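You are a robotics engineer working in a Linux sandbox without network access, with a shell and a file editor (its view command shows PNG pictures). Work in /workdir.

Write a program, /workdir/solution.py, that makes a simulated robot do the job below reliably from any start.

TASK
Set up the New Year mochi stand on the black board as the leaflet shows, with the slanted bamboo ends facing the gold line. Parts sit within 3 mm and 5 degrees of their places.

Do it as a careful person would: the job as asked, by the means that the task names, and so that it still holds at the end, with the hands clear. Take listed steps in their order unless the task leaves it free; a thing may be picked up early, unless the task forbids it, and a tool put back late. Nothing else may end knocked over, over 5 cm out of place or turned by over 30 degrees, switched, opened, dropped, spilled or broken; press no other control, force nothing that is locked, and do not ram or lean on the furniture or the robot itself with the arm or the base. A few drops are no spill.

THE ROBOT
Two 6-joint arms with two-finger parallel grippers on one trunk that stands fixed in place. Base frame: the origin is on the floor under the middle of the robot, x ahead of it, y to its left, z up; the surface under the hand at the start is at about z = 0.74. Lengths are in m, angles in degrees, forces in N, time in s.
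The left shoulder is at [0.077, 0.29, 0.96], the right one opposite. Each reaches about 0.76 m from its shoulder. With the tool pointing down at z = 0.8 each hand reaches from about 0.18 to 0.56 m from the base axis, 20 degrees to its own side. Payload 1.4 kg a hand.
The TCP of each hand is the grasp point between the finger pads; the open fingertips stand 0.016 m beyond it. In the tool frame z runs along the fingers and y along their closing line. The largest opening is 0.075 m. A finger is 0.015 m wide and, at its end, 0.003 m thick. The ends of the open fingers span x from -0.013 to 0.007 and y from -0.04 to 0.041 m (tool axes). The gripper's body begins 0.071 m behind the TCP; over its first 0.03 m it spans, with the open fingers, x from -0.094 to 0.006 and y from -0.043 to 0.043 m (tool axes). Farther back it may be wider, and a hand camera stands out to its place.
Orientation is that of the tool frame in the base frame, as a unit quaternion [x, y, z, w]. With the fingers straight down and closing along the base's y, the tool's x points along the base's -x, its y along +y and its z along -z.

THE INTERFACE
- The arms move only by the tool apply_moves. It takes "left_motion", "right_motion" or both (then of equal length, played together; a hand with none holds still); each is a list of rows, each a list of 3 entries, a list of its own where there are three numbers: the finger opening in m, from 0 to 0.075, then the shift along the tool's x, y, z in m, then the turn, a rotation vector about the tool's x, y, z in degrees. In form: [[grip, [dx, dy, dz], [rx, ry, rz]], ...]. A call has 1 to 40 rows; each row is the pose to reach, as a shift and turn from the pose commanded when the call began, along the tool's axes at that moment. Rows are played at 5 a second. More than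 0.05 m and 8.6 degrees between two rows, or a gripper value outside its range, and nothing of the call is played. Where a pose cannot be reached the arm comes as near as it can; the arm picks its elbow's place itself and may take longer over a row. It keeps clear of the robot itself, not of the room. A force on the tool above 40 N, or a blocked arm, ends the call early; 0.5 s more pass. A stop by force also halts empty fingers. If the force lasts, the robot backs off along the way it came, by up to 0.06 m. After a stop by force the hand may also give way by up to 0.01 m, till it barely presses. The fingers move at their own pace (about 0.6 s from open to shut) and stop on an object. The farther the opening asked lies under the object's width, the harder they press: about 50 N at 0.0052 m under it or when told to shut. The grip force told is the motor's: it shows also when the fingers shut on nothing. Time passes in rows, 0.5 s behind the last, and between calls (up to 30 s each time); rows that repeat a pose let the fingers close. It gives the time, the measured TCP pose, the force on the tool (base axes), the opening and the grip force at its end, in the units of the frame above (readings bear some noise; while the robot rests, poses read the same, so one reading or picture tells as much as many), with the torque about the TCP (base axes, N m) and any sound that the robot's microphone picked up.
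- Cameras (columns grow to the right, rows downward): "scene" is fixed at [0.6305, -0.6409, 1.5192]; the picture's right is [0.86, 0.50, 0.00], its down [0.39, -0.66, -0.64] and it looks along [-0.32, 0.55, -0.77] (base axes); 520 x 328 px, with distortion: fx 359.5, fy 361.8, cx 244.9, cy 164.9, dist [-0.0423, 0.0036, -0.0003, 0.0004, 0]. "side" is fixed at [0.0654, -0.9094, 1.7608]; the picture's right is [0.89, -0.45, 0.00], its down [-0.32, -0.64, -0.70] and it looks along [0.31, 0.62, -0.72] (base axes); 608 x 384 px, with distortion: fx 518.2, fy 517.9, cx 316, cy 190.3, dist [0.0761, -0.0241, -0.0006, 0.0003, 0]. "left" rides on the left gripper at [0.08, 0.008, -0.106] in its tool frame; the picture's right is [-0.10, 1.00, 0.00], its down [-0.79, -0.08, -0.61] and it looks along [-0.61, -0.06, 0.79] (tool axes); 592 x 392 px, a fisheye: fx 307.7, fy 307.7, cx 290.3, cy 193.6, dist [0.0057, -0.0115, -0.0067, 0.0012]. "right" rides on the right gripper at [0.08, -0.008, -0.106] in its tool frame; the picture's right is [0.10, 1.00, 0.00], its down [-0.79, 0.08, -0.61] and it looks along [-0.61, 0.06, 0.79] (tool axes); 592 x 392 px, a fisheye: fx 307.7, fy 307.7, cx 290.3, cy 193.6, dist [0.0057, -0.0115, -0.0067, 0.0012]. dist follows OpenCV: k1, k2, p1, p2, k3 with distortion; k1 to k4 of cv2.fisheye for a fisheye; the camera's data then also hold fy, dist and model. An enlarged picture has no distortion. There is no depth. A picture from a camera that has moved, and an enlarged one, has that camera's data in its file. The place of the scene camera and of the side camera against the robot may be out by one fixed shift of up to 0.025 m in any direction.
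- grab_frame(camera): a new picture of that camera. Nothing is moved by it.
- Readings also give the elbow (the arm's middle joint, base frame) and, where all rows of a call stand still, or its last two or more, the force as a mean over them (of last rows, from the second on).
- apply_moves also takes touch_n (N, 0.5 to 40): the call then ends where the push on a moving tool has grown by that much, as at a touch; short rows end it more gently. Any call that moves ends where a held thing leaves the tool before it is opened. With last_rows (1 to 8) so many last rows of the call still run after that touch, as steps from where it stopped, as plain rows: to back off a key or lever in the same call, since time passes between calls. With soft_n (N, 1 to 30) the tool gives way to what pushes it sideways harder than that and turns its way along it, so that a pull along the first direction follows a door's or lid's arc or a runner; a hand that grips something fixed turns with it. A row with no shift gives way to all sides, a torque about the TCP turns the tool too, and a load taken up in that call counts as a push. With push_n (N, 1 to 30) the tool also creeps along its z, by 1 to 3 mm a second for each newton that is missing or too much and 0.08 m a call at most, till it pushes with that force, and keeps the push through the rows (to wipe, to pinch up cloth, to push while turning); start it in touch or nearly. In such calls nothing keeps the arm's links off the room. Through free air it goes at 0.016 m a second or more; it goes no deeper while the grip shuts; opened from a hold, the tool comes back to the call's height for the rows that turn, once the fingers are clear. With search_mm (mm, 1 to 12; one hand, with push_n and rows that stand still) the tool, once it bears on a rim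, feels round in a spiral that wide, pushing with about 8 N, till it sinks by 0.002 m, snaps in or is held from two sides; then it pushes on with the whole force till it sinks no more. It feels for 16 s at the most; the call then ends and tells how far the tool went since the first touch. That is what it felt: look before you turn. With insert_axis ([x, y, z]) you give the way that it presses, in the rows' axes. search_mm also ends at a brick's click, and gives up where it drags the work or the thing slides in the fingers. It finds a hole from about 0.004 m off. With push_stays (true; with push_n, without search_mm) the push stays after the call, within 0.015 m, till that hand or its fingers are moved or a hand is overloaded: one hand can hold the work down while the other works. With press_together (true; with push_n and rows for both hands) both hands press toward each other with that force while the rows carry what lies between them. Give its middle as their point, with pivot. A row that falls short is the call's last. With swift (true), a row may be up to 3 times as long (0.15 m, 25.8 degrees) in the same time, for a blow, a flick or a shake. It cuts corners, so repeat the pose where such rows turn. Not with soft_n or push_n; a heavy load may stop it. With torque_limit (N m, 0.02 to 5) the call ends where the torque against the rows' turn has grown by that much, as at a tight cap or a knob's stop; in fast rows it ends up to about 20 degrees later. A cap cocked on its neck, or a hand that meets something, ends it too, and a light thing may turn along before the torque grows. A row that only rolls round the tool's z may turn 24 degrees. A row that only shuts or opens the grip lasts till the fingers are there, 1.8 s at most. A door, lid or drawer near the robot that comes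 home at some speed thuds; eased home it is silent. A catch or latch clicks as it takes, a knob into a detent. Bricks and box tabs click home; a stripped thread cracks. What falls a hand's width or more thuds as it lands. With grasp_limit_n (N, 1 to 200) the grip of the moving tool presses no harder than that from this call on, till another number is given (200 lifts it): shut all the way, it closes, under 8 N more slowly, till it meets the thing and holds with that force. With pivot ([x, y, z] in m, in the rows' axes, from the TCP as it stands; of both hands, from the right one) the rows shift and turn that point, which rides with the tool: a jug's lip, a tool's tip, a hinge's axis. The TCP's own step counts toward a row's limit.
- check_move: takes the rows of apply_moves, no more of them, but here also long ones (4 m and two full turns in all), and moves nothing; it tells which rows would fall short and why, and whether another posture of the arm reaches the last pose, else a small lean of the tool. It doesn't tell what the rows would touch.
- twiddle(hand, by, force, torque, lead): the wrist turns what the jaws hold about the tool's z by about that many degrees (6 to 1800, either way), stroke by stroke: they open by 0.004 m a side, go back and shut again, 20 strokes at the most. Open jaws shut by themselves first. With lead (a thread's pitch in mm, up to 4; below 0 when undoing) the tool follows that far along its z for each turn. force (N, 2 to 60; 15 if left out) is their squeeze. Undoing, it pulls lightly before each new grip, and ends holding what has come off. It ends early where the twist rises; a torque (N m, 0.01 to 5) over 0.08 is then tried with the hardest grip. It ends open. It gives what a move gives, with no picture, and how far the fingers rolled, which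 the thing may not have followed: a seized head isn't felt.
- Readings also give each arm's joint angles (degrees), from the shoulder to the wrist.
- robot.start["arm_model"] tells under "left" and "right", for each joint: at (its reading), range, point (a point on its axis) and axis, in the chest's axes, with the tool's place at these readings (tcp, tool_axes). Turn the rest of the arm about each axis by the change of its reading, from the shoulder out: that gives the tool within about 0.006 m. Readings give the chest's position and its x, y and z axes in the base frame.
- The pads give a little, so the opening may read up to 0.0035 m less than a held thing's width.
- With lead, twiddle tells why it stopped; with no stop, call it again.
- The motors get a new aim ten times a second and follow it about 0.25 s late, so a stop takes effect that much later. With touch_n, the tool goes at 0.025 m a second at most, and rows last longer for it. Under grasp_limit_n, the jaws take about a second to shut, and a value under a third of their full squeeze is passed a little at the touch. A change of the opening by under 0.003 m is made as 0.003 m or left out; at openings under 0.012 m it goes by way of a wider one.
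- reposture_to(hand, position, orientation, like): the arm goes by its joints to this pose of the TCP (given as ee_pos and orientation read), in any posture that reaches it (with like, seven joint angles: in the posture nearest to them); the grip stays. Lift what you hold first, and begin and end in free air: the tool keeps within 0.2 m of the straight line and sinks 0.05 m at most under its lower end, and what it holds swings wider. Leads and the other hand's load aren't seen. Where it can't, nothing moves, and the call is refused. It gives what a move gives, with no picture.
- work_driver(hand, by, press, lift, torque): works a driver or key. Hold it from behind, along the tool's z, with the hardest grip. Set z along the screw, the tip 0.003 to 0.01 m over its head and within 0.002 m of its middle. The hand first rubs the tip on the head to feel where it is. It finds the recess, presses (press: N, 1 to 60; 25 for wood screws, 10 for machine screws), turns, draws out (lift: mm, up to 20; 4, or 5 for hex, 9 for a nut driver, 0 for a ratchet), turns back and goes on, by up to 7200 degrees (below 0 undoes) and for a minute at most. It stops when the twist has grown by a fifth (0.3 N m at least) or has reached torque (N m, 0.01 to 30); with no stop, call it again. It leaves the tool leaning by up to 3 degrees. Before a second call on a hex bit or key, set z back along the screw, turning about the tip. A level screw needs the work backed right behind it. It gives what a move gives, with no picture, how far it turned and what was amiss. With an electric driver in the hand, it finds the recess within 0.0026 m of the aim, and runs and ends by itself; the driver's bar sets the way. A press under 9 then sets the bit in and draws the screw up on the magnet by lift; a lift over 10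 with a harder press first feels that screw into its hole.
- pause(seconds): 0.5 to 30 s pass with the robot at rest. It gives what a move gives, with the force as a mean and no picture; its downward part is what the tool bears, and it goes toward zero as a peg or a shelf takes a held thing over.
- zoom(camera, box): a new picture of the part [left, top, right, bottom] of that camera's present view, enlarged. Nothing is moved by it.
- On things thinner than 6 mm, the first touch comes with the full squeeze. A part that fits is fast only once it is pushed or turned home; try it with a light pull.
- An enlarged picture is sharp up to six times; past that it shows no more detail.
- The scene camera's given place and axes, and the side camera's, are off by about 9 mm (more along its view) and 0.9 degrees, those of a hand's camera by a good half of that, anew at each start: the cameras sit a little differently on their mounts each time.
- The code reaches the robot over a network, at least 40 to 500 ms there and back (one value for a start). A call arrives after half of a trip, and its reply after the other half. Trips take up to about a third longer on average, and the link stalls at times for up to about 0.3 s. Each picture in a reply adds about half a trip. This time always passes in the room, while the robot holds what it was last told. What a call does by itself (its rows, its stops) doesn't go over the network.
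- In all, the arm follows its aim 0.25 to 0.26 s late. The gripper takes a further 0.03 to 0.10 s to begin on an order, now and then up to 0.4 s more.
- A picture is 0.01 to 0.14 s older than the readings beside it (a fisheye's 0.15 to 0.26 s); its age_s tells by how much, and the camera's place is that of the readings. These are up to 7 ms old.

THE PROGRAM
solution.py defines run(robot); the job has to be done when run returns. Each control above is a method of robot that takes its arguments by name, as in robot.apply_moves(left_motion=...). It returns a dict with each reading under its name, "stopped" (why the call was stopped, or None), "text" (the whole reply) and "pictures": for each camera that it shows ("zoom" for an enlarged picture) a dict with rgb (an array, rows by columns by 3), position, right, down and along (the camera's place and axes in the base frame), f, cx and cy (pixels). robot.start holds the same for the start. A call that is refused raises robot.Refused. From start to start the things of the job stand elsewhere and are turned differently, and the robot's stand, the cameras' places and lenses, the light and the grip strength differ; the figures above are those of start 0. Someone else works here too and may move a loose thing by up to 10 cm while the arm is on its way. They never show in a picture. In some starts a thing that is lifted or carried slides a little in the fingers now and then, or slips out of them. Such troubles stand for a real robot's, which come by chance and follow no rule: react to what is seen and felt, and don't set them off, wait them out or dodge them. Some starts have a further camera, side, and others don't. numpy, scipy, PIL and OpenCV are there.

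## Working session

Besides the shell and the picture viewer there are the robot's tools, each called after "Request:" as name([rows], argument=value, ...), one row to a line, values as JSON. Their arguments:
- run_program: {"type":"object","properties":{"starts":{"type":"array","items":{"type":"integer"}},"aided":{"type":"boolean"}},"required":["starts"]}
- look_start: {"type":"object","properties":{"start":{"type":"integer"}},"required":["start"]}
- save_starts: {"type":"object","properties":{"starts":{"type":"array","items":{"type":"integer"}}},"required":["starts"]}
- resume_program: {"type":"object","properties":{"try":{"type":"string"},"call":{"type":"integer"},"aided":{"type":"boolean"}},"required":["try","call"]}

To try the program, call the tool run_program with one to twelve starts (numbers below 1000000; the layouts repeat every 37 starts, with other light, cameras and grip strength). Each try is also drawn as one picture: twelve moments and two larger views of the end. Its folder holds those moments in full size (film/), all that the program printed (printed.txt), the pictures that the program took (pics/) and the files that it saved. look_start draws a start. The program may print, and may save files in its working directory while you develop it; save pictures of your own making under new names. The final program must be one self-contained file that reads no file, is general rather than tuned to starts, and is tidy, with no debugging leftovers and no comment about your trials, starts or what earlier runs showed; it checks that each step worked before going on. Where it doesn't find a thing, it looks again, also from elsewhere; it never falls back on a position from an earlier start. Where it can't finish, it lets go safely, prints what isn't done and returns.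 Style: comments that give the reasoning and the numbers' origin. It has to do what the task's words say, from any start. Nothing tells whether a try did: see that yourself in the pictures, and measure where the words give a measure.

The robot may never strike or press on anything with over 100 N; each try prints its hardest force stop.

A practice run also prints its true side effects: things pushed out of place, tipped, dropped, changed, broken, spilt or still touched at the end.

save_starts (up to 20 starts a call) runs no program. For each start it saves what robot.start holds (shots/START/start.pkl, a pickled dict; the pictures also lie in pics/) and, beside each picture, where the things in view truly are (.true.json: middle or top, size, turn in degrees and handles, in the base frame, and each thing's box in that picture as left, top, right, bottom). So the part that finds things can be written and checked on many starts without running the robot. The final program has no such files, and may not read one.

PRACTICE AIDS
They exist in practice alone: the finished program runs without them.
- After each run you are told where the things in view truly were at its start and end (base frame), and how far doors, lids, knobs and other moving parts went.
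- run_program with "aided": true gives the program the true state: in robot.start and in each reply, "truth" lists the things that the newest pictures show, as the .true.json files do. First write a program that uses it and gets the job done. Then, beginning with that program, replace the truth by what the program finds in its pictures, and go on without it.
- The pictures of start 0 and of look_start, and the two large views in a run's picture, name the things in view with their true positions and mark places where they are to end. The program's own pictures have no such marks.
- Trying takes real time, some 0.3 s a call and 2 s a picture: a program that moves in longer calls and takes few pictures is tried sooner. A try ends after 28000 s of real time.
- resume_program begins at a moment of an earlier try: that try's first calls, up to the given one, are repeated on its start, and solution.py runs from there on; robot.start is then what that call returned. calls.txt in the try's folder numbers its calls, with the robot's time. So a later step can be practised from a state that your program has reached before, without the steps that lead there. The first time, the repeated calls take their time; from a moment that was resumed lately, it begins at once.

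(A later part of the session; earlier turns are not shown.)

```bash
cd /workdir && cp -r src bak/src_ctx6 && cat src/10_geometry.py src/20_kinematics.py
```

```text
import collections
import itertools

import cv2
import numpy as np
from scipy.spatial import ConvexHull
from scipy.spatial.transform import Rotation

MM = 0.001
DEG = np.pi / 180
TABLE_Z = 0.74
UP = np.array([0.0, 0.0, 1.0])
FAR = 0.04  # distances beyond this don't matter


class Trouble(Exception):
    """A step did not work; the text says what was seen or felt."""


class Lost(Trouble):
    def __init__(self, part, how):
        super().__init__(f"the {part.name} {how}")
        self.part = part


# ---------------------------------------------------------------- poses and solids

def unit(v):
    return v / np.maximum(np.linalg.norm(v, axis=-1, keepdims=True), 1e-12)


def wrap(angle, period=2 * np.pi):
    return (angle + period / 2) % period - period / 2


def rotm(v):
    return Rotation.from_rotvec(v).as_matrix()


def rotv(R):
    return Rotation.from_matrix(R).as_rotvec()


def turn(axis, angle):
    """Rotation about base axis 0, 1 or 2; the angle may be an array."""
    angle = np.asarray(angle, float)
    R = np.zeros(angle.shape + (3, 3))
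    i, j = (axis + 1) % 3, (axis + 2) % 3
    R[..., axis, axis] = 1
    R[..., i, i] = R[..., j, j] = np.cos(angle)
    R[..., j, i] = np.sin(angle)
    R[..., i, j] = -R[..., j, i]
    return R


def pose(R=np.eye(3), p=(0, 0, 0)):
    p = np.asarray(p, float)
    T = np.zeros(np.broadcast_shapes(R.shape[:-2], p.shape[:-1]) + (4, 4))
    T[..., :3, :3], T[..., :3, 3], T[..., 3, 3] = R, p, 1
    return T


def standing(x, y, z, yaw=0.0):
    return pose(turn(2, yaw), (x, y, z))


def yaw_of(T):
    return np.arctan2(T[..., 1, 0] - T[..., 0, 1], T[..., 0, 0] + T[..., 1, 1])


def lean_of(T):
    return np.arccos(np.clip(T[..., 2, 2], -1, 1))


def inv(T):
    return np.linalg.inv(T)


def apply(T, P):
    return P @ np.swapaxes(T[..., :3, :3], -1, -2) + (T[:3, 3] if T.ndim == 2 else T[..., None, :3, 3])


def shifted(T, d):
    return pose(T[..., :3, :3], T[..., :3, 3] + d)


def nudged(T, d):
    """T moved by d[:3] and turned about its own origin by d[3:], both in the outer frame's axes."""
    return pose(rotm(d[..., 3:]) @ T[..., :3, :3], T[..., :3, 3] + d[..., :3])


def offset(A, B):
    """The nudge that takes pose B to pose A."""
    R = A[..., :3, :3] @ np.swapaxes(B[..., :3, :3], -1, -2)
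    v = rotv(R.reshape(-1, 3, 3)).reshape(R.shape[:-1])
    return np.concatenate([A[..., :3, 3] - B[..., :3, 3], v], -1)


def near(A, B, mm, degrees):
    d = offset(A, B)
    return np.linalg.norm(d[:3]) < mm * MM and np.linalg.norm(d[3:]) < degrees * DEG


class Solid:
    """A convex body, kept as its bounding planes, for lines of sight and for clearance."""

    def __init__(self, points):
        hull = ConvexHull(np.asarray(points, float))
        self.points, self.faces = hull.points, hull.simplices
        self.face_planes, self.neighbours = hull.equations, hull.neighbors
        self.planes = hull.equations[np.unique(hull.equations.round(5), axis=0, return_index=True)[1]]
        self.low, self.high = self.points.min(0), self.points.max(0)

    def distance(self, P):
        """A lower bound of the distance to the body, negative inside."""
        beyond = np.linalg.norm(np.maximum(np.maximum(self.low - P, P - self.high), 0), axis=-1)
        planes = (P @ self.planes[:, :3].T + self.planes[:, 3]).max(-1)
        return np.where(beyond > 0, np.maximum(planes, beyond), planes)

    def hides(self, eye, P, grow):
        """Which sight lines from eye to P pass through the body, grown by that much."""
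        middle, radius = (self.low + self.high) / 2 - eye, np.linalg.norm(self.high - self.low) / 2 + 2 * abs(grow)
        hidden = (unit(P - eye) @ middle) ** 2 > middle @ middle - radius ** 2  # only lines through its bounding ball can
        if hidden.any():
            a = self.planes[:, :3] @ eye + self.planes[:, 3] - grow
            b = (P[hidden] - eye) @ self.planes[:, :3].T
            t = -a / np.where(np.abs(b) < 1e-12, 1e-12, b)
            hidden[hidden] = np.where(b <= -1e-12, t, 0).max(1, initial=0) < np.where(b > -1e-12, t, 1).min(1, initial=1)
        return hidden

    def outline(self, eye):
        """The edges between faces that turn toward the eye and faces that don't: ends and outward directions."""
        front = self.face_planes[:, :3] @ eye + self.face_planes[:, 3] > 0
        face, corner = np.nonzero(front[:, None] & ~front[self.neighbours])
        outward = unit(self.face_planes[face, :3] + self.face_planes[self.neighbours[face, corner], :3])
        return self.points[self.faces[face, (corner + 1) % 3]], self.points[self.faces[face, (corner + 2) % 3]], outward

    def surface(self, step):
        """Points spread over the surface, about one step apart."""
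        found = []
        for a, b, c in self.points[self.faces]:
            n = int(np.ceil(max(np.linalg.norm(a - b), np.linalg.norm(b - c), np.linalg.norm(a - c)) / step * 1.5))
            i, j = np.triu_indices(n + 1)
            found.append((np.outer(i, a) + np.outer(j - i, b) + np.outer(n - j, c)) / n)
        found = np.vstack(found)
        keep = np.unique(np.floor(found / step), axis=0, return_index=True)[1]
        return np.vstack([self.points[np.unique(self.faces)], found[keep]])


def cuboid(x, y, z):
    """A box from its three spans in mm."""
    return Solid(MM * np.array([(a, b, c) for a in x for b in y for c in z]))


def lathe(profile, centre=(0, 0), sides=12):
    """A round body about an upright axis, from (radius, height) pairs in mm."""
    angles = np.arange(sides) * 2 * np.pi / sides
    return Solid(MM * np.array([(centre[0] + r * np.cos(a), centre[1] + r * np.sin(a), z)
                                for r, z in profile for a in angles]))


def distances(points, needs, bodies):
    """For stacks of points that each need some room: the least distance to the table and to each body."""
    x, y, z = (np.ascontiguousarray(c).ravel() for c in np.moveaxis(points, -1, 0))
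    needs, count = np.broadcast_to(needs, points.shape[:-1]).ravel(), points.shape[-2]
    found = np.full((len(x) // count, len(bodies) + 1), FAR)
    found[:, 0] = np.minimum((z - TABLE_Z - needs).reshape(-1, count).min(1), FAR)
    for column, (T, solids) in enumerate(bodies, 1):
        corners = apply(T, np.vstack([solid.points for solid in solids]))
        low, high = corners.min(0) - FAR - needs.max(), corners.max(0) + FAR + needs.max()
        near = np.nonzero((y > low[1]) & (y < high[1]) & (z < high[2]) & (x > low[0]) & (x < high[0]))[0]
        local = apply(inv(T), np.c_[x[near], y[near], z[near]])
        for solid in solids:
            close = np.all(np.maximum(solid.low - local, local - solid.high) < (FAR + needs[near])[:, None], 1)
            np.minimum.at(found[:, column], near[close] // count, solid.distance(local[close]) - needs[near[close]])
    return found.reshape(points.shape[:-2] + (-1,))

# ---------------------------------------------------------------- the arm's kinematics and its errors

# Link lengths, worked out from robot.start["arm_model"].
SHOULDER_OUT, UPPER_ARM, FOREARM, WRIST_DROP = 0.020, 0.264, np.array([0.245, 0, 0.060]), 0.074
WRIST_TO_TCP = np.array([0.044, 0, 0.1663])
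JOINTS = [0, 1, 3, 4, 5, 6]  # the third of the seven readings is a dummy
FINGERS_DOWN = np.diag([-1.0, 1.0, -1.0])


class Kinematics:
    """Closed-form kinematics of one arm; every method takes stacks of joint vectors or poses."""

    def __init__(self, start, side):
        model = start["arm_model"][side]
        self.sign = 1 if side == "right" else -1
        self.base = np.array([*model["point"][0][:2], model["point"][1][2] + start["chest position"][2]])
        self.low, self.high = np.array(model["range"])[JOINTS].T * DEG

    def links(self, q):
        """The tool's pose, a point on each joint's axis, and the axes."""
        q1, q2, q3, q4, q5, q6 = np.moveaxis(q, -1, 0)
        plane = turn(2, self.sign * q1)
        pitched = plane @ turn(1, q2 + q3 + q4 - np.pi)
        shoulder = self.base + SHOULDER_OUT * plane[..., 0]
        elbow = shoulder + UPPER_ARM * (plane @ turn(1, q2))[..., 2]
        wrist = elbow + plane @ turn(1, q2 + q3 - np.pi / 2) @ FOREARM
        hand = wrist - WRIST_DROP * pitched[..., 2]
        R = pitched @ turn(0, self.sign * (np.pi / 2 - q5)) @ turn(2, -self.sign * q6) @ FINGERS_DOWN
        points = np.stack([shoulder * 0 + self.base, shoulder, elbow, wrist, hand, hand], -2)
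        axes = np.stack([self.sign * plane[..., 2], plane[..., 1], plane[..., 1], plane[..., 1],
                         -self.sign * pitched[..., 0], self.sign * R[..., 2]], -2)
        return pose(R, hand + R @ WRIST_TO_TCP), points, axes

    def forward(self, q):
        return self.links(q)[0]

    def jacobian(self, q, point):
        _, points, axes = self.links(q)
        return np.vstack([np.cross(axes, point - points).T, axes.T])

    def inverse(self, T):
        """Joint angles, elbow up; beyond reach the arm comes out straight, outside its range."""
        R = T[..., :3, :3]
        hand = T[..., :3, 3] - R @ WRIST_TO_TCP - self.base
        swing = np.arctan2(hand[..., 1], hand[..., 0])
        L = turn(2, -swing) @ R @ FINGERS_DOWN
        pitch = np.arctan2(L[..., 0, 2], L[..., 2, 2])
        side = -np.arcsin(np.clip(L[..., 1, 2], -1, 1))
        roll = np.arctan2(L[..., 1, 0], L[..., 1, 1])
        out = np.hypot(hand[..., 0], hand[..., 1]) - SHOULDER_OUT + WRIST_DROP * np.sin(pitch)
        high = hand[..., 2] + WRIST_DROP * np.cos(pitch)
        fore = np.linalg.norm(FOREARM)
        bend = np.arccos(np.clip((out ** 2 + high ** 2 - UPPER_ARM ** 2 - fore ** 2) / (2 * UPPER_ARM * fore), -1, 1))
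        q2 = np.arctan2(out, high) - np.arctan2(fore * np.sin(bend), UPPER_ARM + fore * np.cos(bend))
        q3 = bend + np.arctan2(FOREARM[2], FOREARM[0])
        q3 = np.where(bend > 0, q3, -1.0)
        return np.stack([self.sign * swing, q2, q3, pitch + np.pi - q2 - q3,
                         np.pi / 2 - self.sign * side, -self.sign * roll], -1)

    def room(self, q):
        """Least angle left to a joint's end, or to the straight elbow (14 degrees), where the arm is singular."""
        return np.minimum(np.minimum(q - self.low, self.high - q).min(-1), q[..., 2] - 20 * DEG)

    def weight_torque(self, q):
        """Torque of gravity at each joint, from rough link masses in kg; only its trend matters."""
        T, points, axes = self.links(q)
        middles = [(points[..., i, :] + points[..., i + 1, :]) / 2 for i in (1, 2, 3)]
        masses = zip((1.5, 1.0, 0.45, 0.4, 0.8), middles + [points[..., 5, :], T[..., :3, :] @ [-0.038, 0, -0.1, 1]])
        torque = np.zeros(np.shape(q))
        for n, (mass, centre) in enumerate(masses, 2):
            arms = centre[..., None, :] - points[..., :n, :]
            torque[..., :n] += (np.cross(arms, -9.81 * mass * UP) * axes[..., :n, :]).sum(-1)
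        return torque
```

```bash
cd /workdir && cat src/30_arm.py src/60_calibration.py
```

```text
# The arm's errors, with what is known of them beforehand (mean, spread). They were identified by
# watching the board from many postures. The offsets and the camera's seat change at every start.
OFFSET, GIVE, BACKLASH, SEAT, STAND = (slice(n, n + 6) for n in range(0, 30, 6))
ERROR_MEAN = np.r_[np.zeros(6),
                   np.array([0, -0.04, -0.015, -0.19, -0.3, -0.12]) * DEG,   # per N m on the joint
                   np.array([-0.19, -0.05, 0, 0, -0.07, -0.06]) * DEG,
                   np.zeros(6),
                   np.array([0, 0, 0, 0, -1.0 * DEG, 0])]
ERROR_SPREAD = np.r_[np.array([0.5, 0.6, 0.6, 2.5, 2.5, 2.5]) * DEG,
                     np.array([0.02, 0.02, 0.02, 0.1, 0.1, 0.1]) * DEG,
                     np.full(6, 0.07 * DEG),
                     [5 * MM] * 3, [0.5 * DEG] * 3,
                     [2 * MM] * 3, [0.3 * DEG] * 3]
STIFFNESS = np.array([80.0, 80, 80, 10, 10, 10])  # N m per radian of lag, from the force readings
OPEN = 0.075


def camera_seat(sign):
    """The hand camera in the tool frame, as the task gives it; columns: right, down, along."""
    axes = np.array([[0.0978 * sign, -0.7867, -0.6096], [0.9952, 0.0775 * sign, 0.0596 * sign], [0, -0.6125, 0.7905]])
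    return pose(Rotation.from_matrix(axes).as_matrix(), (0.08, -0.008 * sign, -0.106))


class Arm:
    """Moves one arm in true joint angles, making up for its friction and for the errors of its readings."""

    def __init__(self, robot, side):
        self.robot, self.side = robot, side
        self.kin = Kinematics(robot.start, side)
        self.errors = ERROR_MEAN.copy()
        self.drift = np.eye(4)  # what the calibration leaves over in the present posture, as a look at the board tells
        self.grip = OPEN
        self.load, self.hold, self.span = None, None, None  # a held part, its pose in the tool frame, its width there
        self.read(robot.start)
        self.aim, self.way, self.astray = self.q.copy(), np.zeros(6), True

    def read(self, reply):
        side = self.side
        self.reported = pose(Rotation.from_quat(reply[side + "_orientation"]).as_matrix(), reply[side + "_ee_pos"])
        self.width, self.squeeze = reply[side + "_gripper_width"], reply[side + "_grasp_force"]
        # Joint readings are rounded to 0.1 degrees; the tool's place, read to 0.1 mm, refines them.
        q = np.array(reply[side + "_joint angles"])[JOINTS] * DEG
        weight = 1 / np.array([1e-4] * 3 + [6e-4] * 3)
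        J = np.vstack([self.kin.jacobian(q, self.reported[:3, 3]) * weight[:, None], np.eye(6) / 5e-4])
        miss = np.r_[offset(self.reported, self.kin.forward(q)) * weight, np.zeros(6)]
        self.q = q + np.linalg.lstsq(J, miss, rcond=None)[0]

    # The error model. Errors may be a stack, for the calibration's derivatives.

    def slack(self, q, lag, errors):
        """True minus read joint angles: the gears give, and take up their play, with the torque they carry."""
        torque = STIFFNESS * lag - self.kin.weight_torque(q)
        return (errors[..., OFFSET] + errors[..., GIVE] * torque
                + errors[..., BACKLASH] * np.tanh(torque / (0.002 * STIFFNESS)))

    def stand(self, errors):
        return nudged(pose(p=self.kin.base), errors[..., STAND]) @ pose(p=-self.kin.base)

    def seat(self, errors=None):
        return nudged(camera_seat(self.kin.sign), (self.errors if errors is None else errors)[..., SEAT])

    def joints(self):
        return self.q + self.slack(self.q, self.aim - self.q, self.errors)

    def tool(self, joints=None):
        return self.drift @ self.stand(self.errors) @ self.kin.forward(self.joints() if joints is None else joints)

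    def joints_for(self, T):
        return self.kin.inverse(inv(self.drift @ self.stand(self.errors)) @ T)

    def room(self, joints):
        return self.kin.room(joints - self.errors[OFFSET])

    def lag(self, q, way):
        """How far a joint that turns this way comes to rest behind its aim; measured, about 0.25 degrees scatter."""
        load = np.abs(self.kin.weight_torque(q))
        band = np.array([0.48, 0.4, 0.9, 0.55, 0.52, 0.8]) + np.array([0, 0.12, 0, 0.5, 2.6, 0]) * load
        return (np.array([0, -0.32, -0.1, -0.2, 0, 0]) + way * band) * DEG

    def aim_for(self, joints, way):
        lag = self.lag(joints, way)
        return joints - self.slack(joints, lag, self.errors) + lag

    # Motion

    def reposture(self, T):
        """A move to an absolute pose, after which the aim is known again."""
        self.aim = self.aim_for(self.joints_for(T), 0)
        T = self.kin.forward(self.aim)
        self.read(self.robot.reposture_to(hand=self.side, position=T[:3, 3].tolist(),
                                          orientation=Rotation.from_matrix(T[:3, :3]).as_quat().tolist(),
                                          like=np.insert(self.aim / DEG, 2, 0).tolist()))
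        self.way, self.astray = np.zeros(6), False

    def play(self, aims, **options):
        """Sends joint aims as rows, split to keep within a row's limits. Returns why it was stopped, if it was."""
        rows = [self.aim]
        for aim in aims:
            step = offset(self.kin.forward(aim), self.kin.forward(rows[-1]))
            parts = int(max(np.linalg.norm(step[:3]) / 0.046, np.linalg.norm(step[3:]) / (8 * DEG))) + 1
            rows += list(np.linspace(rows[-1], aim, parts + 1)[1:])
        for first in range(1, len(rows), 40):
            steps = inv(self.kin.forward(self.aim)) @ self.kin.forward(np.array(rows[first:first + 40]))
            motion = [[float(self.grip), T[:3, 3].tolist(), (rotv(T[:3, :3]) / DEG).tolist()] for T in steps]
            reply = self.robot.apply_moves(**{self.side + "_motion": motion}, **options)
            self.read(reply)
            self.aim = rows[first:first + 40][-1]
            stopped = reply["stopped"] or ("short by" in reply["text"] and "a row fell short")
            if stopped:
                self.aim, self.way, self.astray = self.q.copy(), np.zeros(6), "now the measured one" not in stopped
                return stopped
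        return None

    def follow(self, path, rest=0):
        """Runs through true joint angles, each aim led by the lag; a joint with nothing to do is left alone."""
        if self.room(np.asarray(path)).min() < -3 * DEG:
            raise Trouble("the way leads out of the arm's reach")
        at, aim, aims = self.joints(), self.aim, []
        start, way = at, self.way
        surplus = aim - self.aim_for(at, way)  # the friction here beyond the model; it fades within a few degrees
        for goal in path:
            turns = np.abs(goal - at) > 0.04 * DEG
            surplus = np.where(turns & (np.sign(goal - at) != way), 0, surplus)
            way, at = np.where(turns, np.sign(goal - at), way), np.where(turns, goal, at)
            aim = np.where(turns, self.aim_for(goal, way) + surplus * np.exp(-np.abs(at - start) / (3 * DEG)), aim)
            aims.append(np.clip(aim, self.kin.low + 0.1 * DEG, self.kin.high - 0.1 * DEG))
        self.way = way
        return self.play(aims + aims[-1:] * rest)

    def travel(self, corners, speed, rest=3):
        """Goes through joint angles, from the first, easing in and out."""
        gone = np.r_[0, np.cumsum(np.abs(np.diff(corners, axis=0) * (1, 1, 1, 0.7, 0.7, 0.7)).max(1))]
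        along = gone[-1] * eased(int(gone[-1] / speed * 5) + 2)
        return self.follow(np.array([np.interp(along, gone, angles) for angles in np.transpose(corners)]).T, rest)

    def straight(self, A, B, speed):
        """Joint angles along the straight way from A to B, five a second. A stretched arm turns its joints
        far for a short way; a joint's turn counts as the arc of a 0.2 m lever."""
        step = offset(B, A)
        length = max(np.linalg.norm(step[:3]), 0.2 * np.abs(self.joints_for(B) - self.joints_for(A)).max())
        return self.joints_for(nudged(A, eased(int(length / speed * 5) + 2)[:, None] * step))

    def line(self, T, speed):
        return self.follow(self.straight(self.tool(), T, speed), rest=2)

    def stir(self, T):
        """Two shrinking level circles round T: a part that has caught on its mouth's ledge finds the way in."""
        left = np.linspace(1, 0, 17)[:, None]
        circles = 2.5 * MM * np.sqrt(left) * turn(2, 4 * np.pi * left[:, 0])[:, 0]
        return self.follow(self.joints_for(shifted(T, circles)), rest=2)

    def nudge(self, goal, point, tolerance):
        """One small correction of the tool, judged at a point of it. Every joint that moves adds its scatter,
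        twice as much if it has to reverse, so the set of joints that promises the least error is taken."""
        at, tool = self.joints(), self.tool()
        miss = offset(goal @ pose(p=point), tool @ pose(p=point)) / tolerance
        J = self.kin.jacobian(at, apply(self.kin.forward(at), point)) / tolerance[:, None]
        best, least = None, np.inf
        for chosen in itertools.product((0, 1), repeat=6):
            if any(chosen):
                step = np.linalg.lstsq(J * chosen, miss, rcond=None)[0]
                scatter = chosen * np.where(np.sign(step) == self.way, 0.12, 0.24) * DEG * (1, 1.5, 1.5, 1, 1, 1)
                cost = np.sum((miss - J @ step) ** 2) + np.sum((J * scatter) ** 2)
                if cost < least:
                    best, least = step, cost
        return self.follow([at + best], rest=3)

    def settle(self, goal, point, tolerance, tries=6):
        """Corrects until the point is within the tolerances (three shifts, three turns) of its goal."""
        for _ in range(tries):
            if np.all(np.abs(offset(goal @ pose(p=point), self.tool() @ pose(p=point))) < tolerance):
                break
            self.nudge(goal, point, tolerance)

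    def approach(self, T):
        """A straight move whose last 25 mm are slow: that lands within a millimetre, where a fast one overshoots by two."""
        start = self.tool()
        slow = nudged(T, offset(start, T) * min(1, 0.025 / np.linalg.norm(start[:3, 3] - T[:3, 3])))
        return self.follow(np.vstack([self.straight(start, slow, 0.06), self.straight(slow, T, 0.012)]), rest=2)

    def feels_load(self):
        """Empty fingers shut all the way; the thinnest part reads 2.2 mm."""
        return self.width > 1.2 * MM

    def set_grip(self, opening, rows=2, **options):
        self.grip = opening
        return self.play([self.aim] * rows, **options)


def eased(rows):
    share = np.linspace(0, 1, rows + 1)[1:]
    return (share + share ** 2 * (3 - 2 * share)) / 2


# ---------------------------------------------------------------- calibration

FINGERTIPS = np.array([0, 0, 0.012])


class Calibration:
    """Finds both arms' errors and the board's place together, from pictures of the board and of the fingers."""

    def __init__(self, arms):
        self.arms = arms
        self.records = {arm: [] for arm in arms}
        self.tips = {}

    def add(self, view, found):
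        # Edges are good to about 0.5 pixels; the error model itself to 0.25 mm and 0.05 degrees.
        noise = np.linalg.inv(found.information / 0.5 ** 2 + np.eye(6)) + np.diag([0.25 * MM] * 3 + [0.05 * DEG] * 3) ** 2
        self.records[view.arm].append((view.q, view.lag, view.camera, found.pose, np.linalg.cholesky(np.linalg.inv(noise)).T))

    def misfit(self, arm, errors, board):
        """Weighted differences between what the arm saw and what it should have; errors and board are stacks."""
        parts = [(errors - ERROR_MEAN) / ERROR_SPREAD]
        seat = arm.seat(errors)
        if arm in self.tips:
            parts.append((apply(seat, self.tips[arm][None])[:, 0] - FINGERTIPS) / (0.3 * MM))
        if self.records[arm]:
            q, lag, assumed, seen, weights = map(np.array, zip(*self.records[arm]))
            cameras = arm.stand(errors)[:, None] @ arm.kin.forward(q + arm.slack(q, lag, errors[:, None])) @ seat[:, None]
            miss = np.einsum("nij,knj->kni", weights, offset(assumed @ inv(cameras) @ board[:, None], seen))
            parts.append(miss.reshape(len(errors), -1))
        return np.hstack(parts)

    def solve(self, board):
        """Updates the arms' errors and returns the board's pose."""
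        x = np.r_[self.arms[0].errors, self.arms[1].errors, board[:2, 3], yaw_of(board)]
        scale = np.r_[ERROR_SPREAD, ERROR_SPREAD, 0.01, 0.01, 0.05]
        for _ in range(4):
            X = x + np.vstack([np.zeros(len(x)), np.diag(scale) * 1e-3])
            boards = pose(turn(2, X[:, -1]), np.c_[X[:, -3:-1], np.full(len(X), board[2, 3])])
            R = np.hstack([self.misfit(arm, errors, boards) for arm, errors in zip(self.arms, np.split(X[:, :-3], 2, 1))])
            x = x - scale * np.linalg.lstsq((R[1:] - R[0]).T * 1e3, R[0], rcond=None)[0]
        self.arms[0].errors, self.arms[1].errors = np.split(x[:-3], 2)
        return standing(x[-3], x[-2], board[2, 3], x[-1])
```

```bash
cd /workdir && cat src/40_vision.py
```

```text
# ---------------------------------------------------------------- pictures, and fitting a shape's edges to them

# How the logarithm of (red, green, blue) changes from outside an edge to inside it. Ratios of
# colours don't change with the light, the exposure or the camera's colour cast.
LIGHT, DARK, RED, GREEN, WARM, COOL, PALE, ANY = range(8)
CONTRAST = np.array([[0.4, 0.4, 0.2], [-0.4, -0.4, -0.2], [1.2, -1.2, 0], [-1.5, 1.5, 0],
                     [1, 0, -1], [-1, 0, 1], [-0.4, 0, 1.1], [0, 0, 0]])
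GAMMA = 1.7  # with this, blurred edges lie where they should


class View:
    """A picture with its lens, the camera's pose, and the things that may stand in the way."""

    def __init__(self, picture, camera, screens=()):
        self.rgb = np.asarray(picture["rgb"])
        self.camera, self.screens = camera, list(screens)
        self.f = np.array([picture["f"], picture.get("fy", picture["f"])])
        self.centre = np.array([picture["cx"], picture["cy"]])
        self.dist = np.r_[picture.get("dist", []), np.zeros(5)][:5]
        self.fisheye = picture.get("model") == "fisheye"
        self.blurred = {0: (self.rgb.astype(np.float32) / 255) ** GAMMA}

    @property
    def eye(self):
        return self.camera[:3, 3]

    def distortion(self, r):
        k = self.dist
        return np.polyval([k[3], k[2], k[1], k[0], 1] if self.fisheye else [k[4], k[1], k[0], 1], np.minimum(r * r, 2))

    def project(self, P):
        C = (P - self.eye) @ self.camera[:3, :3]
        side = np.hypot(C[..., 0], C[..., 1]) + 1e-12
        r = np.arctan2(side, C[..., 2]) if self.fisheye else side / np.maximum(C[..., 2], 1e-4)
        return C[..., :2] * (r * self.distortion(r) / side)[..., None] * self.f + self.centre

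    def rays(self, uv):
        xy = (uv - self.centre) / self.f
        r = seen = np.linalg.norm(xy, axis=-1, keepdims=True)
        for _ in range(6):
            r = seen / self.distortion(r)
        angle = r if self.fisheye else np.arctan(r)
        return np.concatenate([unit(xy) * np.sin(angle), np.cos(angle)], -1) @ self.camera[:3, :3].T

    def on_level(self, uv, z):
        rays = self.rays(uv)
        return self.eye + rays * (z - self.eye[2]) / np.minimum(rays[..., 2:], -1e-3)

    def shows(self, P, ignore=None):
        """Which points lie in the picture (a fisheye's is a disc of 57 degrees) with nothing known before them."""
        uv, size = self.project(P), self.rgb.shape[1::-1]
        shown = np.all((uv > 3) & (uv < np.array(size) - 4), -1)
        shown &= unit(P - self.eye) @ self.camera[:3, 2] > np.cos(57 * DEG)
        for owner, T, solids, grow in self.screens:
            if owner is not ignore and shown.any():
                back = inv(T)
                for solid in solids:
                    shown[shown] = ~solid.hides(apply(back, self.eye), apply(back, P[shown]), grow)
        return shown

    def colours(self, uv, blur=0):
        """Linear colours at an array (rows, columns, 2) of pixels, from the picture blurred by 0, 1, 2, 4... pixels."""
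        level = 0 if blur < 0.7 else 2 ** int(round(np.log2(max(blur, 1))))
        if level not in self.blurred:
            self.blurred[level] = cv2.GaussianBlur(self.blurred[0], None, level)
        return cv2.remap(self.blurred[level], uv.astype(np.float32), None, cv2.INTER_LINEAR,
                         borderMode=cv2.BORDER_REPLICATE)


def logs(colours):
    return np.log(colours + 0.012) / GAMMA  # the floor keeps the grain of black areas down


def edge_points(a, b, outward, kind, step):
    """Points one step apart along the lines from a to b; each row: place, direction, outward direction, kind."""
    lengths = np.linalg.norm(b - a, axis=1)
    ends = np.cumsum(lengths)
    along = np.arange(step / 2, lengths.sum(), step)
    i = np.searchsorted(ends, along)
    direction = unit(b - a)[i]
    return np.c_[b[i] - direction * (ends[i] - along)[:, None], direction, outward[i], np.full(len(i), kind)]


def figure(corners, kind, step=2, hollow=False):
    """The border of a flat convex figure, given in mm; the kind tells how its inside (or, if hollow, its outside) looks."""
    a = np.asarray(corners, float) * MM
    b = np.roll(a, -1, 0)
    away, along = a - a.mean(0), unit(b - a)
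    outward = unit(away - along * (away * along).sum(1)[:, None])
    return edge_points(a, b, -outward if hollow else outward, kind, step * MM)


def rectangle(x, y, z):
    return [(x[0], y[0], z), (x[1], y[0], z), (x[1], y[1], z), (x[0], y[1], z)]


def ellipse(centre, u, v, sides=48):
    angles = np.arange(sides)[:, None] * 2 * np.pi / sides
    return centre + np.cos(angles) * u + np.sin(angles) * v


class Shape:
    """What a thing looks like: painted or sharp edges, bodies whose outlines show, and the solids it is made of."""

    def __init__(self, solids, marks=(), outlines=(), step=2):
        self.solids, self.outlines, self.step = solids, outlines, step * MM
        self.marks = np.vstack([np.zeros((0, 10)), *marks])
        self.corners = np.vstack([solid.points for solid in solids])

    def edges(self, view, T):
        """The edge points that the view should show if the shape stands at T, and what share that is of all."""
        eye = apply(inv(T), view.eye)
        E = np.vstack([self.marks[:0]] + [edge_points(*body.outline(eye), kind, self.step) for body, kind in self.outlines])
        E = E[(E[:, 2] > self.corners[:, 2].min() + 0.1 * MM) | (E[:, 8] > -0.2)]  # a foot is lost in its shadow
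        if np.linalg.norm(eye) / view.f[0] > 0.3 * MM:
            E = E[(E[:, 9] != PALE) | (E[:, 8] > -0.05)]  # and so is a white underside, unless much enlarged
        E = np.vstack([self.marks, E])
        for solid in self.solids:
            E = E[~solid.hides(eye, E[:, :3], -0.15 * MM)]
        E = np.c_[apply(T, E[:, :3]), E[:, 3:6] @ T[:3, :3].T, E[:, 6:9] @ T[:3, :3].T, E[:, 9]]
        shown = view.shows(E[:, :3], self)
        return E[shown], shown.sum() / max(len(E), 1)


class Sighting:
    """The picture's profiles across a shape's expected edges, and how the edges would shift with its pose."""
    TAPS = np.arange(-16, 17)

    def __init__(self, view, shape, T, reach, seat=np.eye(4)):
        E, self.share = shape.edges(view, T @ seat)
        P, self.kind = E[:, :3], E[:, 9].astype(int)
        self.uv = view.project(P)
        shift = np.stack([view.project(P + d) - self.uv for d in np.eye(3) * 1e-5], -1) * 1e5
        along = unit(np.einsum("nij,nj->ni", shift, E[:, 3:6]))
        across = along[:, ::-1] * [-1, 1]
        self.across = across * np.sign(np.einsum("ni,nij,nj->n", across, shift, E[:, 6:9]) + 1e-9)[:, None]
        gain = np.einsum("ni,nij->nj", self.across, shift)
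        self.count = len(E)
        if self.count < 12:
            return
        # Offsets count in pixels, or in the shapes' own accuracy of 0.35 mm where a pixel is finer than that.
        grain = max(1, 0.35 * MM * np.linalg.norm(gain, axis=1).mean())
        self.J = np.c_[gain, np.cross(P - T[:3, 3], gain)] / grain
        self.step = max(0.5, 2.5 * np.sqrt(np.mean(np.sum((self.J * reach) ** 2, 1))) / 14)
        pitch = self.step * grain
        taps = self.uv[:, None] + self.TAPS[:, None] * pitch * self.across[:, None]
        self.profile = sum(view.colours(taps + k * pitch * 2 * along[:, None], 0.7 * pitch) for k in (-1, 0, 1)) / 3
        change = self.slope(logs(self.profile))
        wanted = np.einsum("ntc,nc->nt", change, CONTRAST[self.kind])
        other = np.linalg.norm(change, axis=2) * np.where(self.kind >= PALE, 0.6, 0.12)[:, None]
        self.strength = np.maximum(wanted, other)  # an edge of another kind counts too, but far less

    @staticmethod
    def slope(values):
        return values[:, :-4] + values[:, 1:-3] / 2 - values[:, 3:-1] / 2 - values[:, 4:]

    def vote(self, nudges):
        """How well each nudge of the pose lays the edges on changes of the right kind."""
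        merit = self.strength / (self.strength + 0.25)
        taps = np.clip(np.rint(self.J @ nudges.T / self.step).astype(int) + 14, 0, 28)
        return np.take_along_axis(merit, taps, 1).mean(0)

    def nearest(self):
        """For each point: the offset of the best edge near it, in pixels, and how clear that edge is (0 to 1)."""
        s, rows = self.strength, np.arange(self.count)
        peak = np.zeros(s.shape, bool)
        peak[:, 2:-2] = (s[:, 2:-2] >= s[:, 1:-3]) & (s[:, 2:-2] > s[:, 3:-1])
        rank = peak * np.sqrt(s) * np.exp(-(self.TAPS[2:-2] / 8.0) ** 2)
        j = np.clip(rank.argmax(1), 2, 26)
        clear = np.clip(s[rows, j] * peak[rows, j] / 0.15 - 0.2, 0, 1)
        # The logarithm draws an edge toward its dark side, so its exact place comes from the linear colours.
        change = self.slope(self.profile)
        linear = np.einsum("ntc,nc->nt", change, change[rows, j])
        for _ in range(2):
            j = np.clip(j + np.argmax([linear[rows, j + k] for k in (-1, 0, 1)], 0) - 1, 1, 27)
        a, b, c = (linear[rows, j + k] for k in (-1, 0, 1))
        return (j - 14 + np.clip((a - c) / np.minimum(2 * (a - 2 * b + c), -1e-12), -1, 1)) * self.step, clear


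Fit = collections.namedtuple("Fit", "pose information quality count share")
TRIALS = np.random.default_rng(0).normal(size=(1500, 6)) * np.linspace(0, 1.3, 1500)[:, None] ** 0.3


def fit(views, shape, T, spread, riders=()):
    """The shape's pose, from a guess that is off by about the spread (three shifts, three turns).
    Riders are further shapes, with their poses on it.
    Votes over random nudges find the right edges; robust least squares then lays the shape on them.
    The quality is the share of the expected edge points that have a clear edge within a pixel."""
    guess, prior, reach = T, np.diag(1 / np.square(spread)), np.array(spread, float)
    fine_rounds = 0
    while fine_rounds < 3:
        sightings = [Sighting(view, member, T, reach, seat) for view in views for member, seat in [(shape, np.eye(4)), *riders]]
        sightings = [s for s in sightings if s.count >= 12]
        if not sightings:
            return Fit(T, np.zeros((6, 6)), 0.0, 0, 0.0)
        if max(s.step for s in sightings) > 0.5:
            nudges = TRIALS * reach
            strayed = (offset(T, guess) + nudges) / spread
            votes = np.average([s.vote(nudges) for s in sightings], 0, [s.count for s in sightings])
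            votes -= 0.002 * np.sum(strayed ** 2, 1)
            T = nudged(T, nudges[np.argsort(votes)[-5:]].mean(0))
        else:
            J, d = np.vstack([s.J for s in sightings]), np.zeros(6)
            found, clear = np.hstack([s.nearest() for s in sightings])
            for scale in (3, 2, 1.4, 1, 1)[2 * (fine_rounds > 0):]:
                weight = clear / (1 + ((found - J @ d) / scale) ** 2) ** 2
                information = J.T @ (J * weight[:, None])
                trust = max(1, len(J) / 60) * prior  # neighbouring points err together, so only some 60 count
                d = np.linalg.solve(information + trust, J.T @ (weight * found) - trust @ offset(T, guess))
            T, fine_rounds = nudged(T, d), fine_rounds + 1
        reach *= 0.5
    return Fit(T, information, np.mean(clear * (np.abs(found - J @ d) < 1)), len(J), max(s.share for s in sightings))


def spread(across, up, lean, yaw):
    """Uncertainty of a pose, from mm and degrees."""
    return np.array([across * MM, across * MM, up * MM, lean * DEG, lean * DEG, yaw * DEG])


def climb(views, shape, T, spread, riders=()):
    """Fits again from each result for as long as that helps, which carries a poor guess farther."""
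    best = fit(views, shape, T, spread, riders)
    for _ in range(3):
        found = best if best.quality > 0.85 else fit(views, shape, best.pose, spread, riders)
        if found.quality < best.quality + 0.02:
            break
        best = found
    return best


# A patch of colour that gives a thing away: weights that make its colour, as against the table's,
# exceed 1; its height over the thing's foot in mm; and the least and most area it shows, in mm squared.
Patch = collections.namedtuple("Patch", "colour height areas")
IS_RED, IS_WHITE, IS_ORANGE = CONTRAST[RED] / 0.55, CONTRAST[PALE] / 0.55, CONTRAST[WARM] / 0.33
IS_GREEN, IS_DARK = np.array([-1, 2, -1]) / 0.45, CONTRAST[DARK] / 0.25


def patches(view, patch, foot):
    """Where the foot would be for each such patch in the view. Dark patches are not sought on known things."""
    table = np.mgrid[0.3:0.62:0.02, -0.5:0.5:0.02, TABLE_Z:1].reshape(3, -1).T
    table = table[view.shows(table)]
    if not len(table):
        return table
    colour = logs(view.blurred[0]) - np.median(logs(view.colours(view.project(table)[None], 2))[0], 0)
    mask = (colour @ patch.colour > 1).astype(np.uint8)
    if patch.colour is IS_DARK:
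        v, u = np.nonzero(mask)
        mask[v, u] = view.shows(view.on_level(np.c_[u, v], foot - 0.01))
        mask = cv2.morphologyEx(mask, cv2.MORPH_OPEN, np.ones((3, 3)))
    size = 9 if patch.colour is IS_DARK or patch.height > 100 else 3  # joins a pedestal's faces, a fan's ribs
    _, _, stats, middles = cv2.connectedComponentsWithStats(cv2.morphologyEx(mask, cv2.MORPH_CLOSE, np.ones((size, size))))
    P = view.on_level(middles, foot + patch.height * MM)
    areas = stats[:, cv2.CC_STAT_AREA] * (np.linalg.norm(P - view.eye, axis=1) / view.f[0] / MM) ** 2
    return P[(areas > patch.areas[0]) & (areas < patch.areas[1])] - patch.height * MM * UP
```

```bash
cd /workdir && cat src/50_shapes.py
```

```text
# ---------------------------------------------------------------- the things and the hand
# Sizes are in mm, measured in close pictures from several sides. A part's origin is the middle of
# its foot, and its axes are the board's once it stands in its place: x away from the gold line.

def square(half, z):
    return rectangle((-half, half), (-half, half), z)


def circle(radius, z, x=0, y=0):
    return ellipse([x, y, z], [radius, 0, 0], [0, radius, 0])


def quarters(points):
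    return [np.array(points, float) @ turn(2, k * np.pi / 2).T for k in range(4)]


def octagon(half, corner, z):
    return np.vstack(quarters([(half, -corner, z), (half, corner, z)]))


def stroke(a, b, outward, kind, step=2):
    return edge_points(MM * np.array([a]), MM * np.array([b]), unit(np.array([outward], float)), kind, step * MM)


def board_shape():
    """The origin is the middle of the red block, on the board's top face."""
    slab = cuboid((-70, 82), (-130, 130), (-22, 0))
    block = Solid(MM * np.vstack([square(22.2, 0), square(22.2, 8.6), square(21, 10)]))
    gold = [figure(circle(r, 0.5, y=y), WARM, 3, hollow=r < 22) for y in (-98, 98) for r in (24.1, 19.9)]
    gold += [figure(rectangle((-64.1, -59.7), (-122.2, 122.2), 0.5), WARM, 4)]
    gold += [figure(rectangle((62, 70.2), y, 0.5), WARM) for y in ((7.6, 20.1), (-20.1, -7.6))]
    return Shape([slab, block], gold, [(block, RED), (slab, COOL)], 3)


def pedestal_shape():
    section = (28, 0), (28, 48), (24.4, 48), (23.05, 47.2), (23.05, 0)
    walls = [Solid(MM * wall) for wall in quarters([(x, s * x, z) for s in (1, -1) for x, z in section])]
    marks = [figure(square(28, 48), LIGHT), figure(square(23.05, 47.2), LIGHT, hollow=True)]
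    marks += [figure(dot, RED, 1.5) for dot in quarters(ellipse([28.2, 0, 24], [0, 9.1, 0], [0, 0, 9.1]))]
    marks += [stroke(a, b, a * [1, 1, 0], ANY) for a, b in quarters([(28, 28, 2), (28, 28, 46)])]
    return Shape(walls, marks)


def dish_shape():
    outer, inner = octagon(52, 36.4, 26), octagon(48.7, 33.95, 26)
    walls = [Solid(MM * np.array([(x, y, z) for x, y, _ in (outer[i - 1], outer[i], inner[i - 1], inner[i])
                                  for z in (8.2, 26)])) for i in range(8)]
    floor = Solid(MM * np.vstack([octagon(52, 36.4, 8.2), octagon(52, 36.4, 11.9)]))
    marks = [figure(outer, LIGHT, 3), figure(inner, LIGHT, 3, hollow=True), figure(octagon(52, 36.4, 8.2), ANY, 3)]
    marks += [figure(np.vstack(quarters([(r, 0, 12.4)])), RED, 3, hollow=r < 40) for r in (47.4, 39)]
    return Shape(walls + [floor, cuboid((-22, 22), (-22, 22), (0, 8.2))], marks)


def mochi_shape(radius, height):
    """Two quarter ellipses that meet at 0.45 of the height, between a flat foot and a flat top."""
    arc = np.linspace(0, np.pi / 2, 7)
    profile = [(0.89 + 0.11 * np.cos(a), 0.45 - 0.375 * np.sin(a)) for a in arc[::2]]
    profile += [(0.52 + 0.48 * np.cos(a), 0.45 + 0.567 * np.sin(a)) for a in arc[1:]]
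    body = lathe(np.array(profile) * (radius, height), sides=40)
    return Shape([body], outlines=[(body, PALE)], step=1.5)


def squashed(shape, direction, ratio):
    """A mochi in the grip: it narrows along the closing line and keeps its other sizes."""
    body = Solid(shape.corners @ (np.eye(3) - (1 - ratio) * np.outer(direction, direction)))
    return Shape([body], outlines=[(body, PALE)], step=1.5)


def orange_shape():
    body = lathe([(9.7, 0), (15.4, 9.9), (15.55, 15.75), (12.6, 22.65), (8.4, 24.5)], sides=40)
    leaf = Solid(MM * np.array([(s * half, -along, z) for along, half in ((0, 0), (5, 4.05), (11.1, 3.6), (15.1, 0))
                                for s in (1, -1) for z in (25.8, 26.4)]))
    return Shape([body, leaf], outlines=[(body, WARM), (leaf, GREEN)], step=1)


def posy_shape():
    pot = lathe([(18, 0), (18, 29.4), (17.3, 30.1)], sides=32)
    stalks, marks = [], [figure(circle(16.9, 30.3), GREEN)]
    for z, way in itertools.product((13.5, 22.5), (1, -1)):  # the two cords round the pot
        marks.append(figure(circle(18.3, z + way), DARK))
        marks[-1][:, 6:9] = way * UP
    for middle in (6.9, 0, 92.3), (-4.16, 6.62, 74.3), (-4.16, -6.62, 62.3):
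        def cut(r, middle=np.array(middle)):
            return ellipse(middle, [r, 0, 1.486 * r], [0, r, 0], 24)
        stalks.append(Solid(MM * np.vstack([cut(6.1), cut(6.1) * [1, 1, 0] + [0, 0, 30.1]])))
        marks += [figure(cut(r) + [0, 0, 0.2], LIGHT, 1.5, hollow=r < 5) for r in (6, 3.76)]
    return Shape([pot] + stalks, marks, [(stalk, GREEN) for stalk in stalks] + [(pot, ANY)])


FAN_HUB = np.array([0, 0, 108.3])


def fan_shape():
    """The leaf has ten ribs, red and gold by turns, with the two middle ones red."""
    angles = np.linspace(-65, 65, 11) * DEG
    rim = FAN_HUB + 52 * np.c_[0 * angles, np.sin(angles), np.cos(angles)]
    leaf = Solid(MM * np.vstack([np.vstack([rim, FAN_HUB]) + [x, 0, 0] for x in (1.5, -1.5)]))
    stem = cuboid((-2, 2), (-5, 5), (0, 116))
    marks = [stroke(0.7 * FAN_HUB + 0.3 * rim[i] + [x, 0, 0], rim[i] + [x, 0, 0],
                    way * np.array([0, np.cos(angles[i]), -np.sin(angles[i])]), RED, 3)
             for x in (1.6, -1.6) for i, way in zip((1, 2, 3, 4, 6, 7, 8, 9), itertools.cycle((1, -1)))]
    return Shape([leaf, stem], marks, [(leaf, WARM), (stem, RED)])


IN_HOLDER = standing(0, 0, 7 * MM)  # the fan's pose in its stone holder


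def holder_shape():
    stone = cuboid((-28, 28), (-33, 33), (0, 34))
    return Shape([stone], outlines=[(stone, COOL)])


def leaflet_shape():
    tent = Solid(MM * np.array([(x, y, z) for y in (-210, 210) for x, z in ((-96.5, 0), (96.5, 0), (0, 265))]))
    face = [(-95.8, -210, 2), (-95.8, 210, 2), (0, 210, 265), (0, -210, 265)]
    return Shape([tent], [figure(np.array(face) - [0.5, 0, 0], PALE, 6)])


# The hand, in the tool frame. The fingers are given shut; the first lies on the side of +y.
FINGER_SECTIONS = (16, -6.4, 2.7), (-11.3, -25, 7.5), (-38, -46, 18.7), (-57, -94, 26), (-72, -94, 26)  # z, back, thickness
FINGERS = [[Solid(MM * np.array([(x, side * y, z) for z, back, thick in sections for x in (7, back) for y in (0, thick)]))
            for sections in (FINGER_SECTIONS[:2], FINGER_SECTIONS[1:3], FINGER_SECTIONS[2:])] for side in (1, -1)]
PALM = [cuboid((-94, 13), (-44, 44), (-100, -70)), lathe([(32, -200), (32, -100)], (-44, 0), 8)]
CAMERA = [cuboid((-10, 102), (-24, 24), (-150, -103))]


def fingers_shape():
    """The outline of the open fingers, as their own camera sees it."""
    path = np.array([(-41.3, 37.5, -35), (-6.4, 37.5, 15.9), (7, 37.5, 15.5), (7, 40.2, 15.5), (7, 45, -11.3), (7, 54.9, -35)])
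    outward = np.array([(-1, 0, 1), (0, 0, 1), (0, 0, 1), (0, 3, 1), (0, 3, 1)])
    marks = [stroke(path[i] * mirror, path[i + 1] * mirror, outward[i] * mirror, DARK, step)
             for mirror in ((1, 1, 1), (1, -1, 1)) for i, step in enumerate((2, 0.8, 0.4, 1.5, 1.5))]
    return Shape(PALM, marks)


def hand_points():
    """Points on the hand for clearance: the place with shut fingers, the side to which it moves as they open, and
    the room it needs, which grows away from the fingertips, as the error of the hand's direction does."""
    groups = [(solid.surface(step), side) for finger, side in zip(FINGERS, (1, -1))
              for solid, step in zip(finger, (6 * MM, 12 * MM, 24 * MM))]
    groups += [(solid.surface(24 * MM), 0) for solid in PALM + CAMERA]
    points = np.vstack([group for group, _ in groups])
    sides = np.concatenate([np.full(len(group), side) for group, side in groups])
    return points, np.outer(sides, (0, 1, 0)), 0.06 * np.linalg.norm(points - (0, 0, 0.012), axis=1)


HAND_POINTS, HAND_SIDES, HAND_ROOM = hand_points()


# ---------------------------------------------------------------- the parts and how to hold them

GAP = 7 * MM  # between each open finger and the part


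def opening_for(width):
    return np.minimum(width + 2 * GAP, OPEN)


def pinch(point, heading, tilt, depth, floor=0):
    """The tool's pose for a grip at a point of a part (mm), that deep between the pads. The fingers close
    level, across the heading, and lean that far along it (degrees); their tips stay above the floor."""
    R = turn(2, heading * DEG) @ turn(1, -tilt * DEG) @ FINGERS_DOWN
    T = pose(R, MM * (np.array(point) - R @ (-0.3 * depth, 0, 16 - depth)))
    lowest = apply(T, MM * np.array([(7, 0, 16), (-6.4, 0, 16)]))[:, 2].min()
    return shifted(T, max(0, floor * MM - lowest) * UP)


def round_grips(width, height, depth, floor, headings, tilts=range(-20, 51, 10)):
    return [(pinch((0, 0, height), heading, tilt, depth, floor), width) for heading in headings for tilt in tilts]


def dish_grips():
    """The dish is too wide for the hand, so it is held by its wall; the walls at the corners lie farther out."""
    return [(pinch(turn(2, wall * DEG) @ (60.5 if wall % 90 else 50.35, 0, 20), wall + way, tilt, 5, 15), 3.5)
            for wall in range(0, 360, 45) for way in (90, -90) for tilt in range(-20, 51, 10)]


def fan_grips():
    """By the faces of the leaf, from above or from either side; by a corner of it, which leaves room for
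    the other hand; or by the stem's edges, which reaches farther."""
    grips = []
    for way, tilt in itertools.product((1, -1), range(-95, 96, 5)):
        for radius, spoke, depth in [(30, np.clip(tilt, -45, 45), 12)] + [(39, 51 * np.sign(tilt), 10)] * (abs(tilt) >= 35):
            grips.append((pinch(FAN_HUB + turn(0, way * spoke * DEG) @ (0, 0, radius), 90 * way, tilt, depth), 3))
    return grips + [(pinch((0, 0, z), heading, tilt, 6), 10) for heading in (0, 180) for z, tilt in ((72, 60), (72, 70), (80, 75))]


class Thing:
    def __init__(self, name, shape, patch=None):
        self.name, self.shape, self.patch, self.pose = name, shape, patch, None
        self.box = np.array(list(itertools.product(*zip(shape.corners.min(0), shape.corners.max(0)))))
        points = np.vstack([solid.surface(8 * MM) for solid in shape.solids])
        self.points = points[np.unique(np.floor(points / (8 * MM)), axis=0, return_index=True)[1]]


class Part(Thing):
    """A part of the stand. Places: its foot on the board (mm). Turns: how many headings look the same.
    Sink: how deep it goes into or over what carries it (mm). Squeeze: the grip's limit (N)."""

    def __init__(self, name, shape, patch, places, turns, sink, squeeze, grips):
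        super().__init__(name, shape, patch)
        self.turns, self.sink, self.squeeze, self.free_shape = turns, sink * MM, squeeze, shape
        self.places = np.array([standing(*MM * np.array(place), k * 2 * np.pi / turns) for place in places for k in range(turns)])
        tools, widths = np.array([T for T, _ in grips]), MM * np.array([width for _, width in grips])
        hands = apply(tools, HAND_POINTS + HAND_SIDES * opening_for(widths)[:, None, None] / 2)
        clear = distances(hands, HAND_ROOM, [(np.eye(4), shape.solids)])[:, 1] > 0
        self.grips, self.widths = tools[clear], widths[clear]
        self.doubts = np.zeros((2, len(self.grips)))  # for each arm and grip; grows when a move with it fails
        self.middle = self.box.mean(0) * UP
        self.done, self.lost, self.tries = False, False, 0

    def doubt(self, arm, grip):
        apart = offset(self.grips, grip) / ([15 * MM] * 3 + [25 * DEG] * 3)
        self.doubts[int(arm.side == "right")] += np.exp(-np.sum(apart ** 2, 1))

    def alike(self, T, near):
        """Of the poses that look like T, the one whose heading is nearest to another pose's."""
        turned = yaw_of(inv(T) @ near)
        return T @ standing(0, 0, 0, turned - (0 if self.turns > 4 else wrap(turned, 2 * np.pi / self.turns)))


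def parts_in_order():
    """The parts in the leaflet's order. Soft food keeps a dent from 7 N on."""
    around = range(0, 360, 18)
    return [Part("pedestal", pedestal_shape(), Patch(IS_DARK, 30, (900, 7000)), [(0, 0, 0)], 4, 10, 25,
                 round_grips(56, 30, 14, 12, range(0, 360, 90))),
            Part("dish", dish_shape(), Patch(IS_WHITE, 13, (700, 4000)), [(0, 0, 40)], 4, 8, 50, dish_grips()),
            Part("large mochi", mochi_shape(29, 23), Patch(IS_WHITE, 12, (900, 3500)), [(0, 0, 51.5)], 20, 0, 3,
                 round_grips(57, 10, 8, 2, around)),
            Part("small mochi", mochi_shape(22, 19), Patch(IS_WHITE, 10, (500, 2200)), [(0, 0, 74.5)], 20, 0, 3,
                 round_grips(43, 8, 7, 1.5, around)),
            Part("orange", orange_shape(), Patch(IS_ORANGE, 11, (200, 1500)), [(0, 0, 93.5)], 1, 0, 4,
                 round_grips(30, 13, 7, 4, range(18, 378, 36))),
            Part("fan", fan_shape(), Patch(IS_RED, 122, (700, 5500)), [(66, 0, -17)], 1, 17, 50, fan_grips()),
            *(Part("posy", posy_shape(), Patch(IS_GREEN, 52, (300, 2500)), [(0, 98, -7), (0, -98, -7)], 1, 7, 25,
                   round_grips(36, 22, 8, 13, range(0, 360, 15), range(10, 61, 10))) for _ in range(2))]
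```

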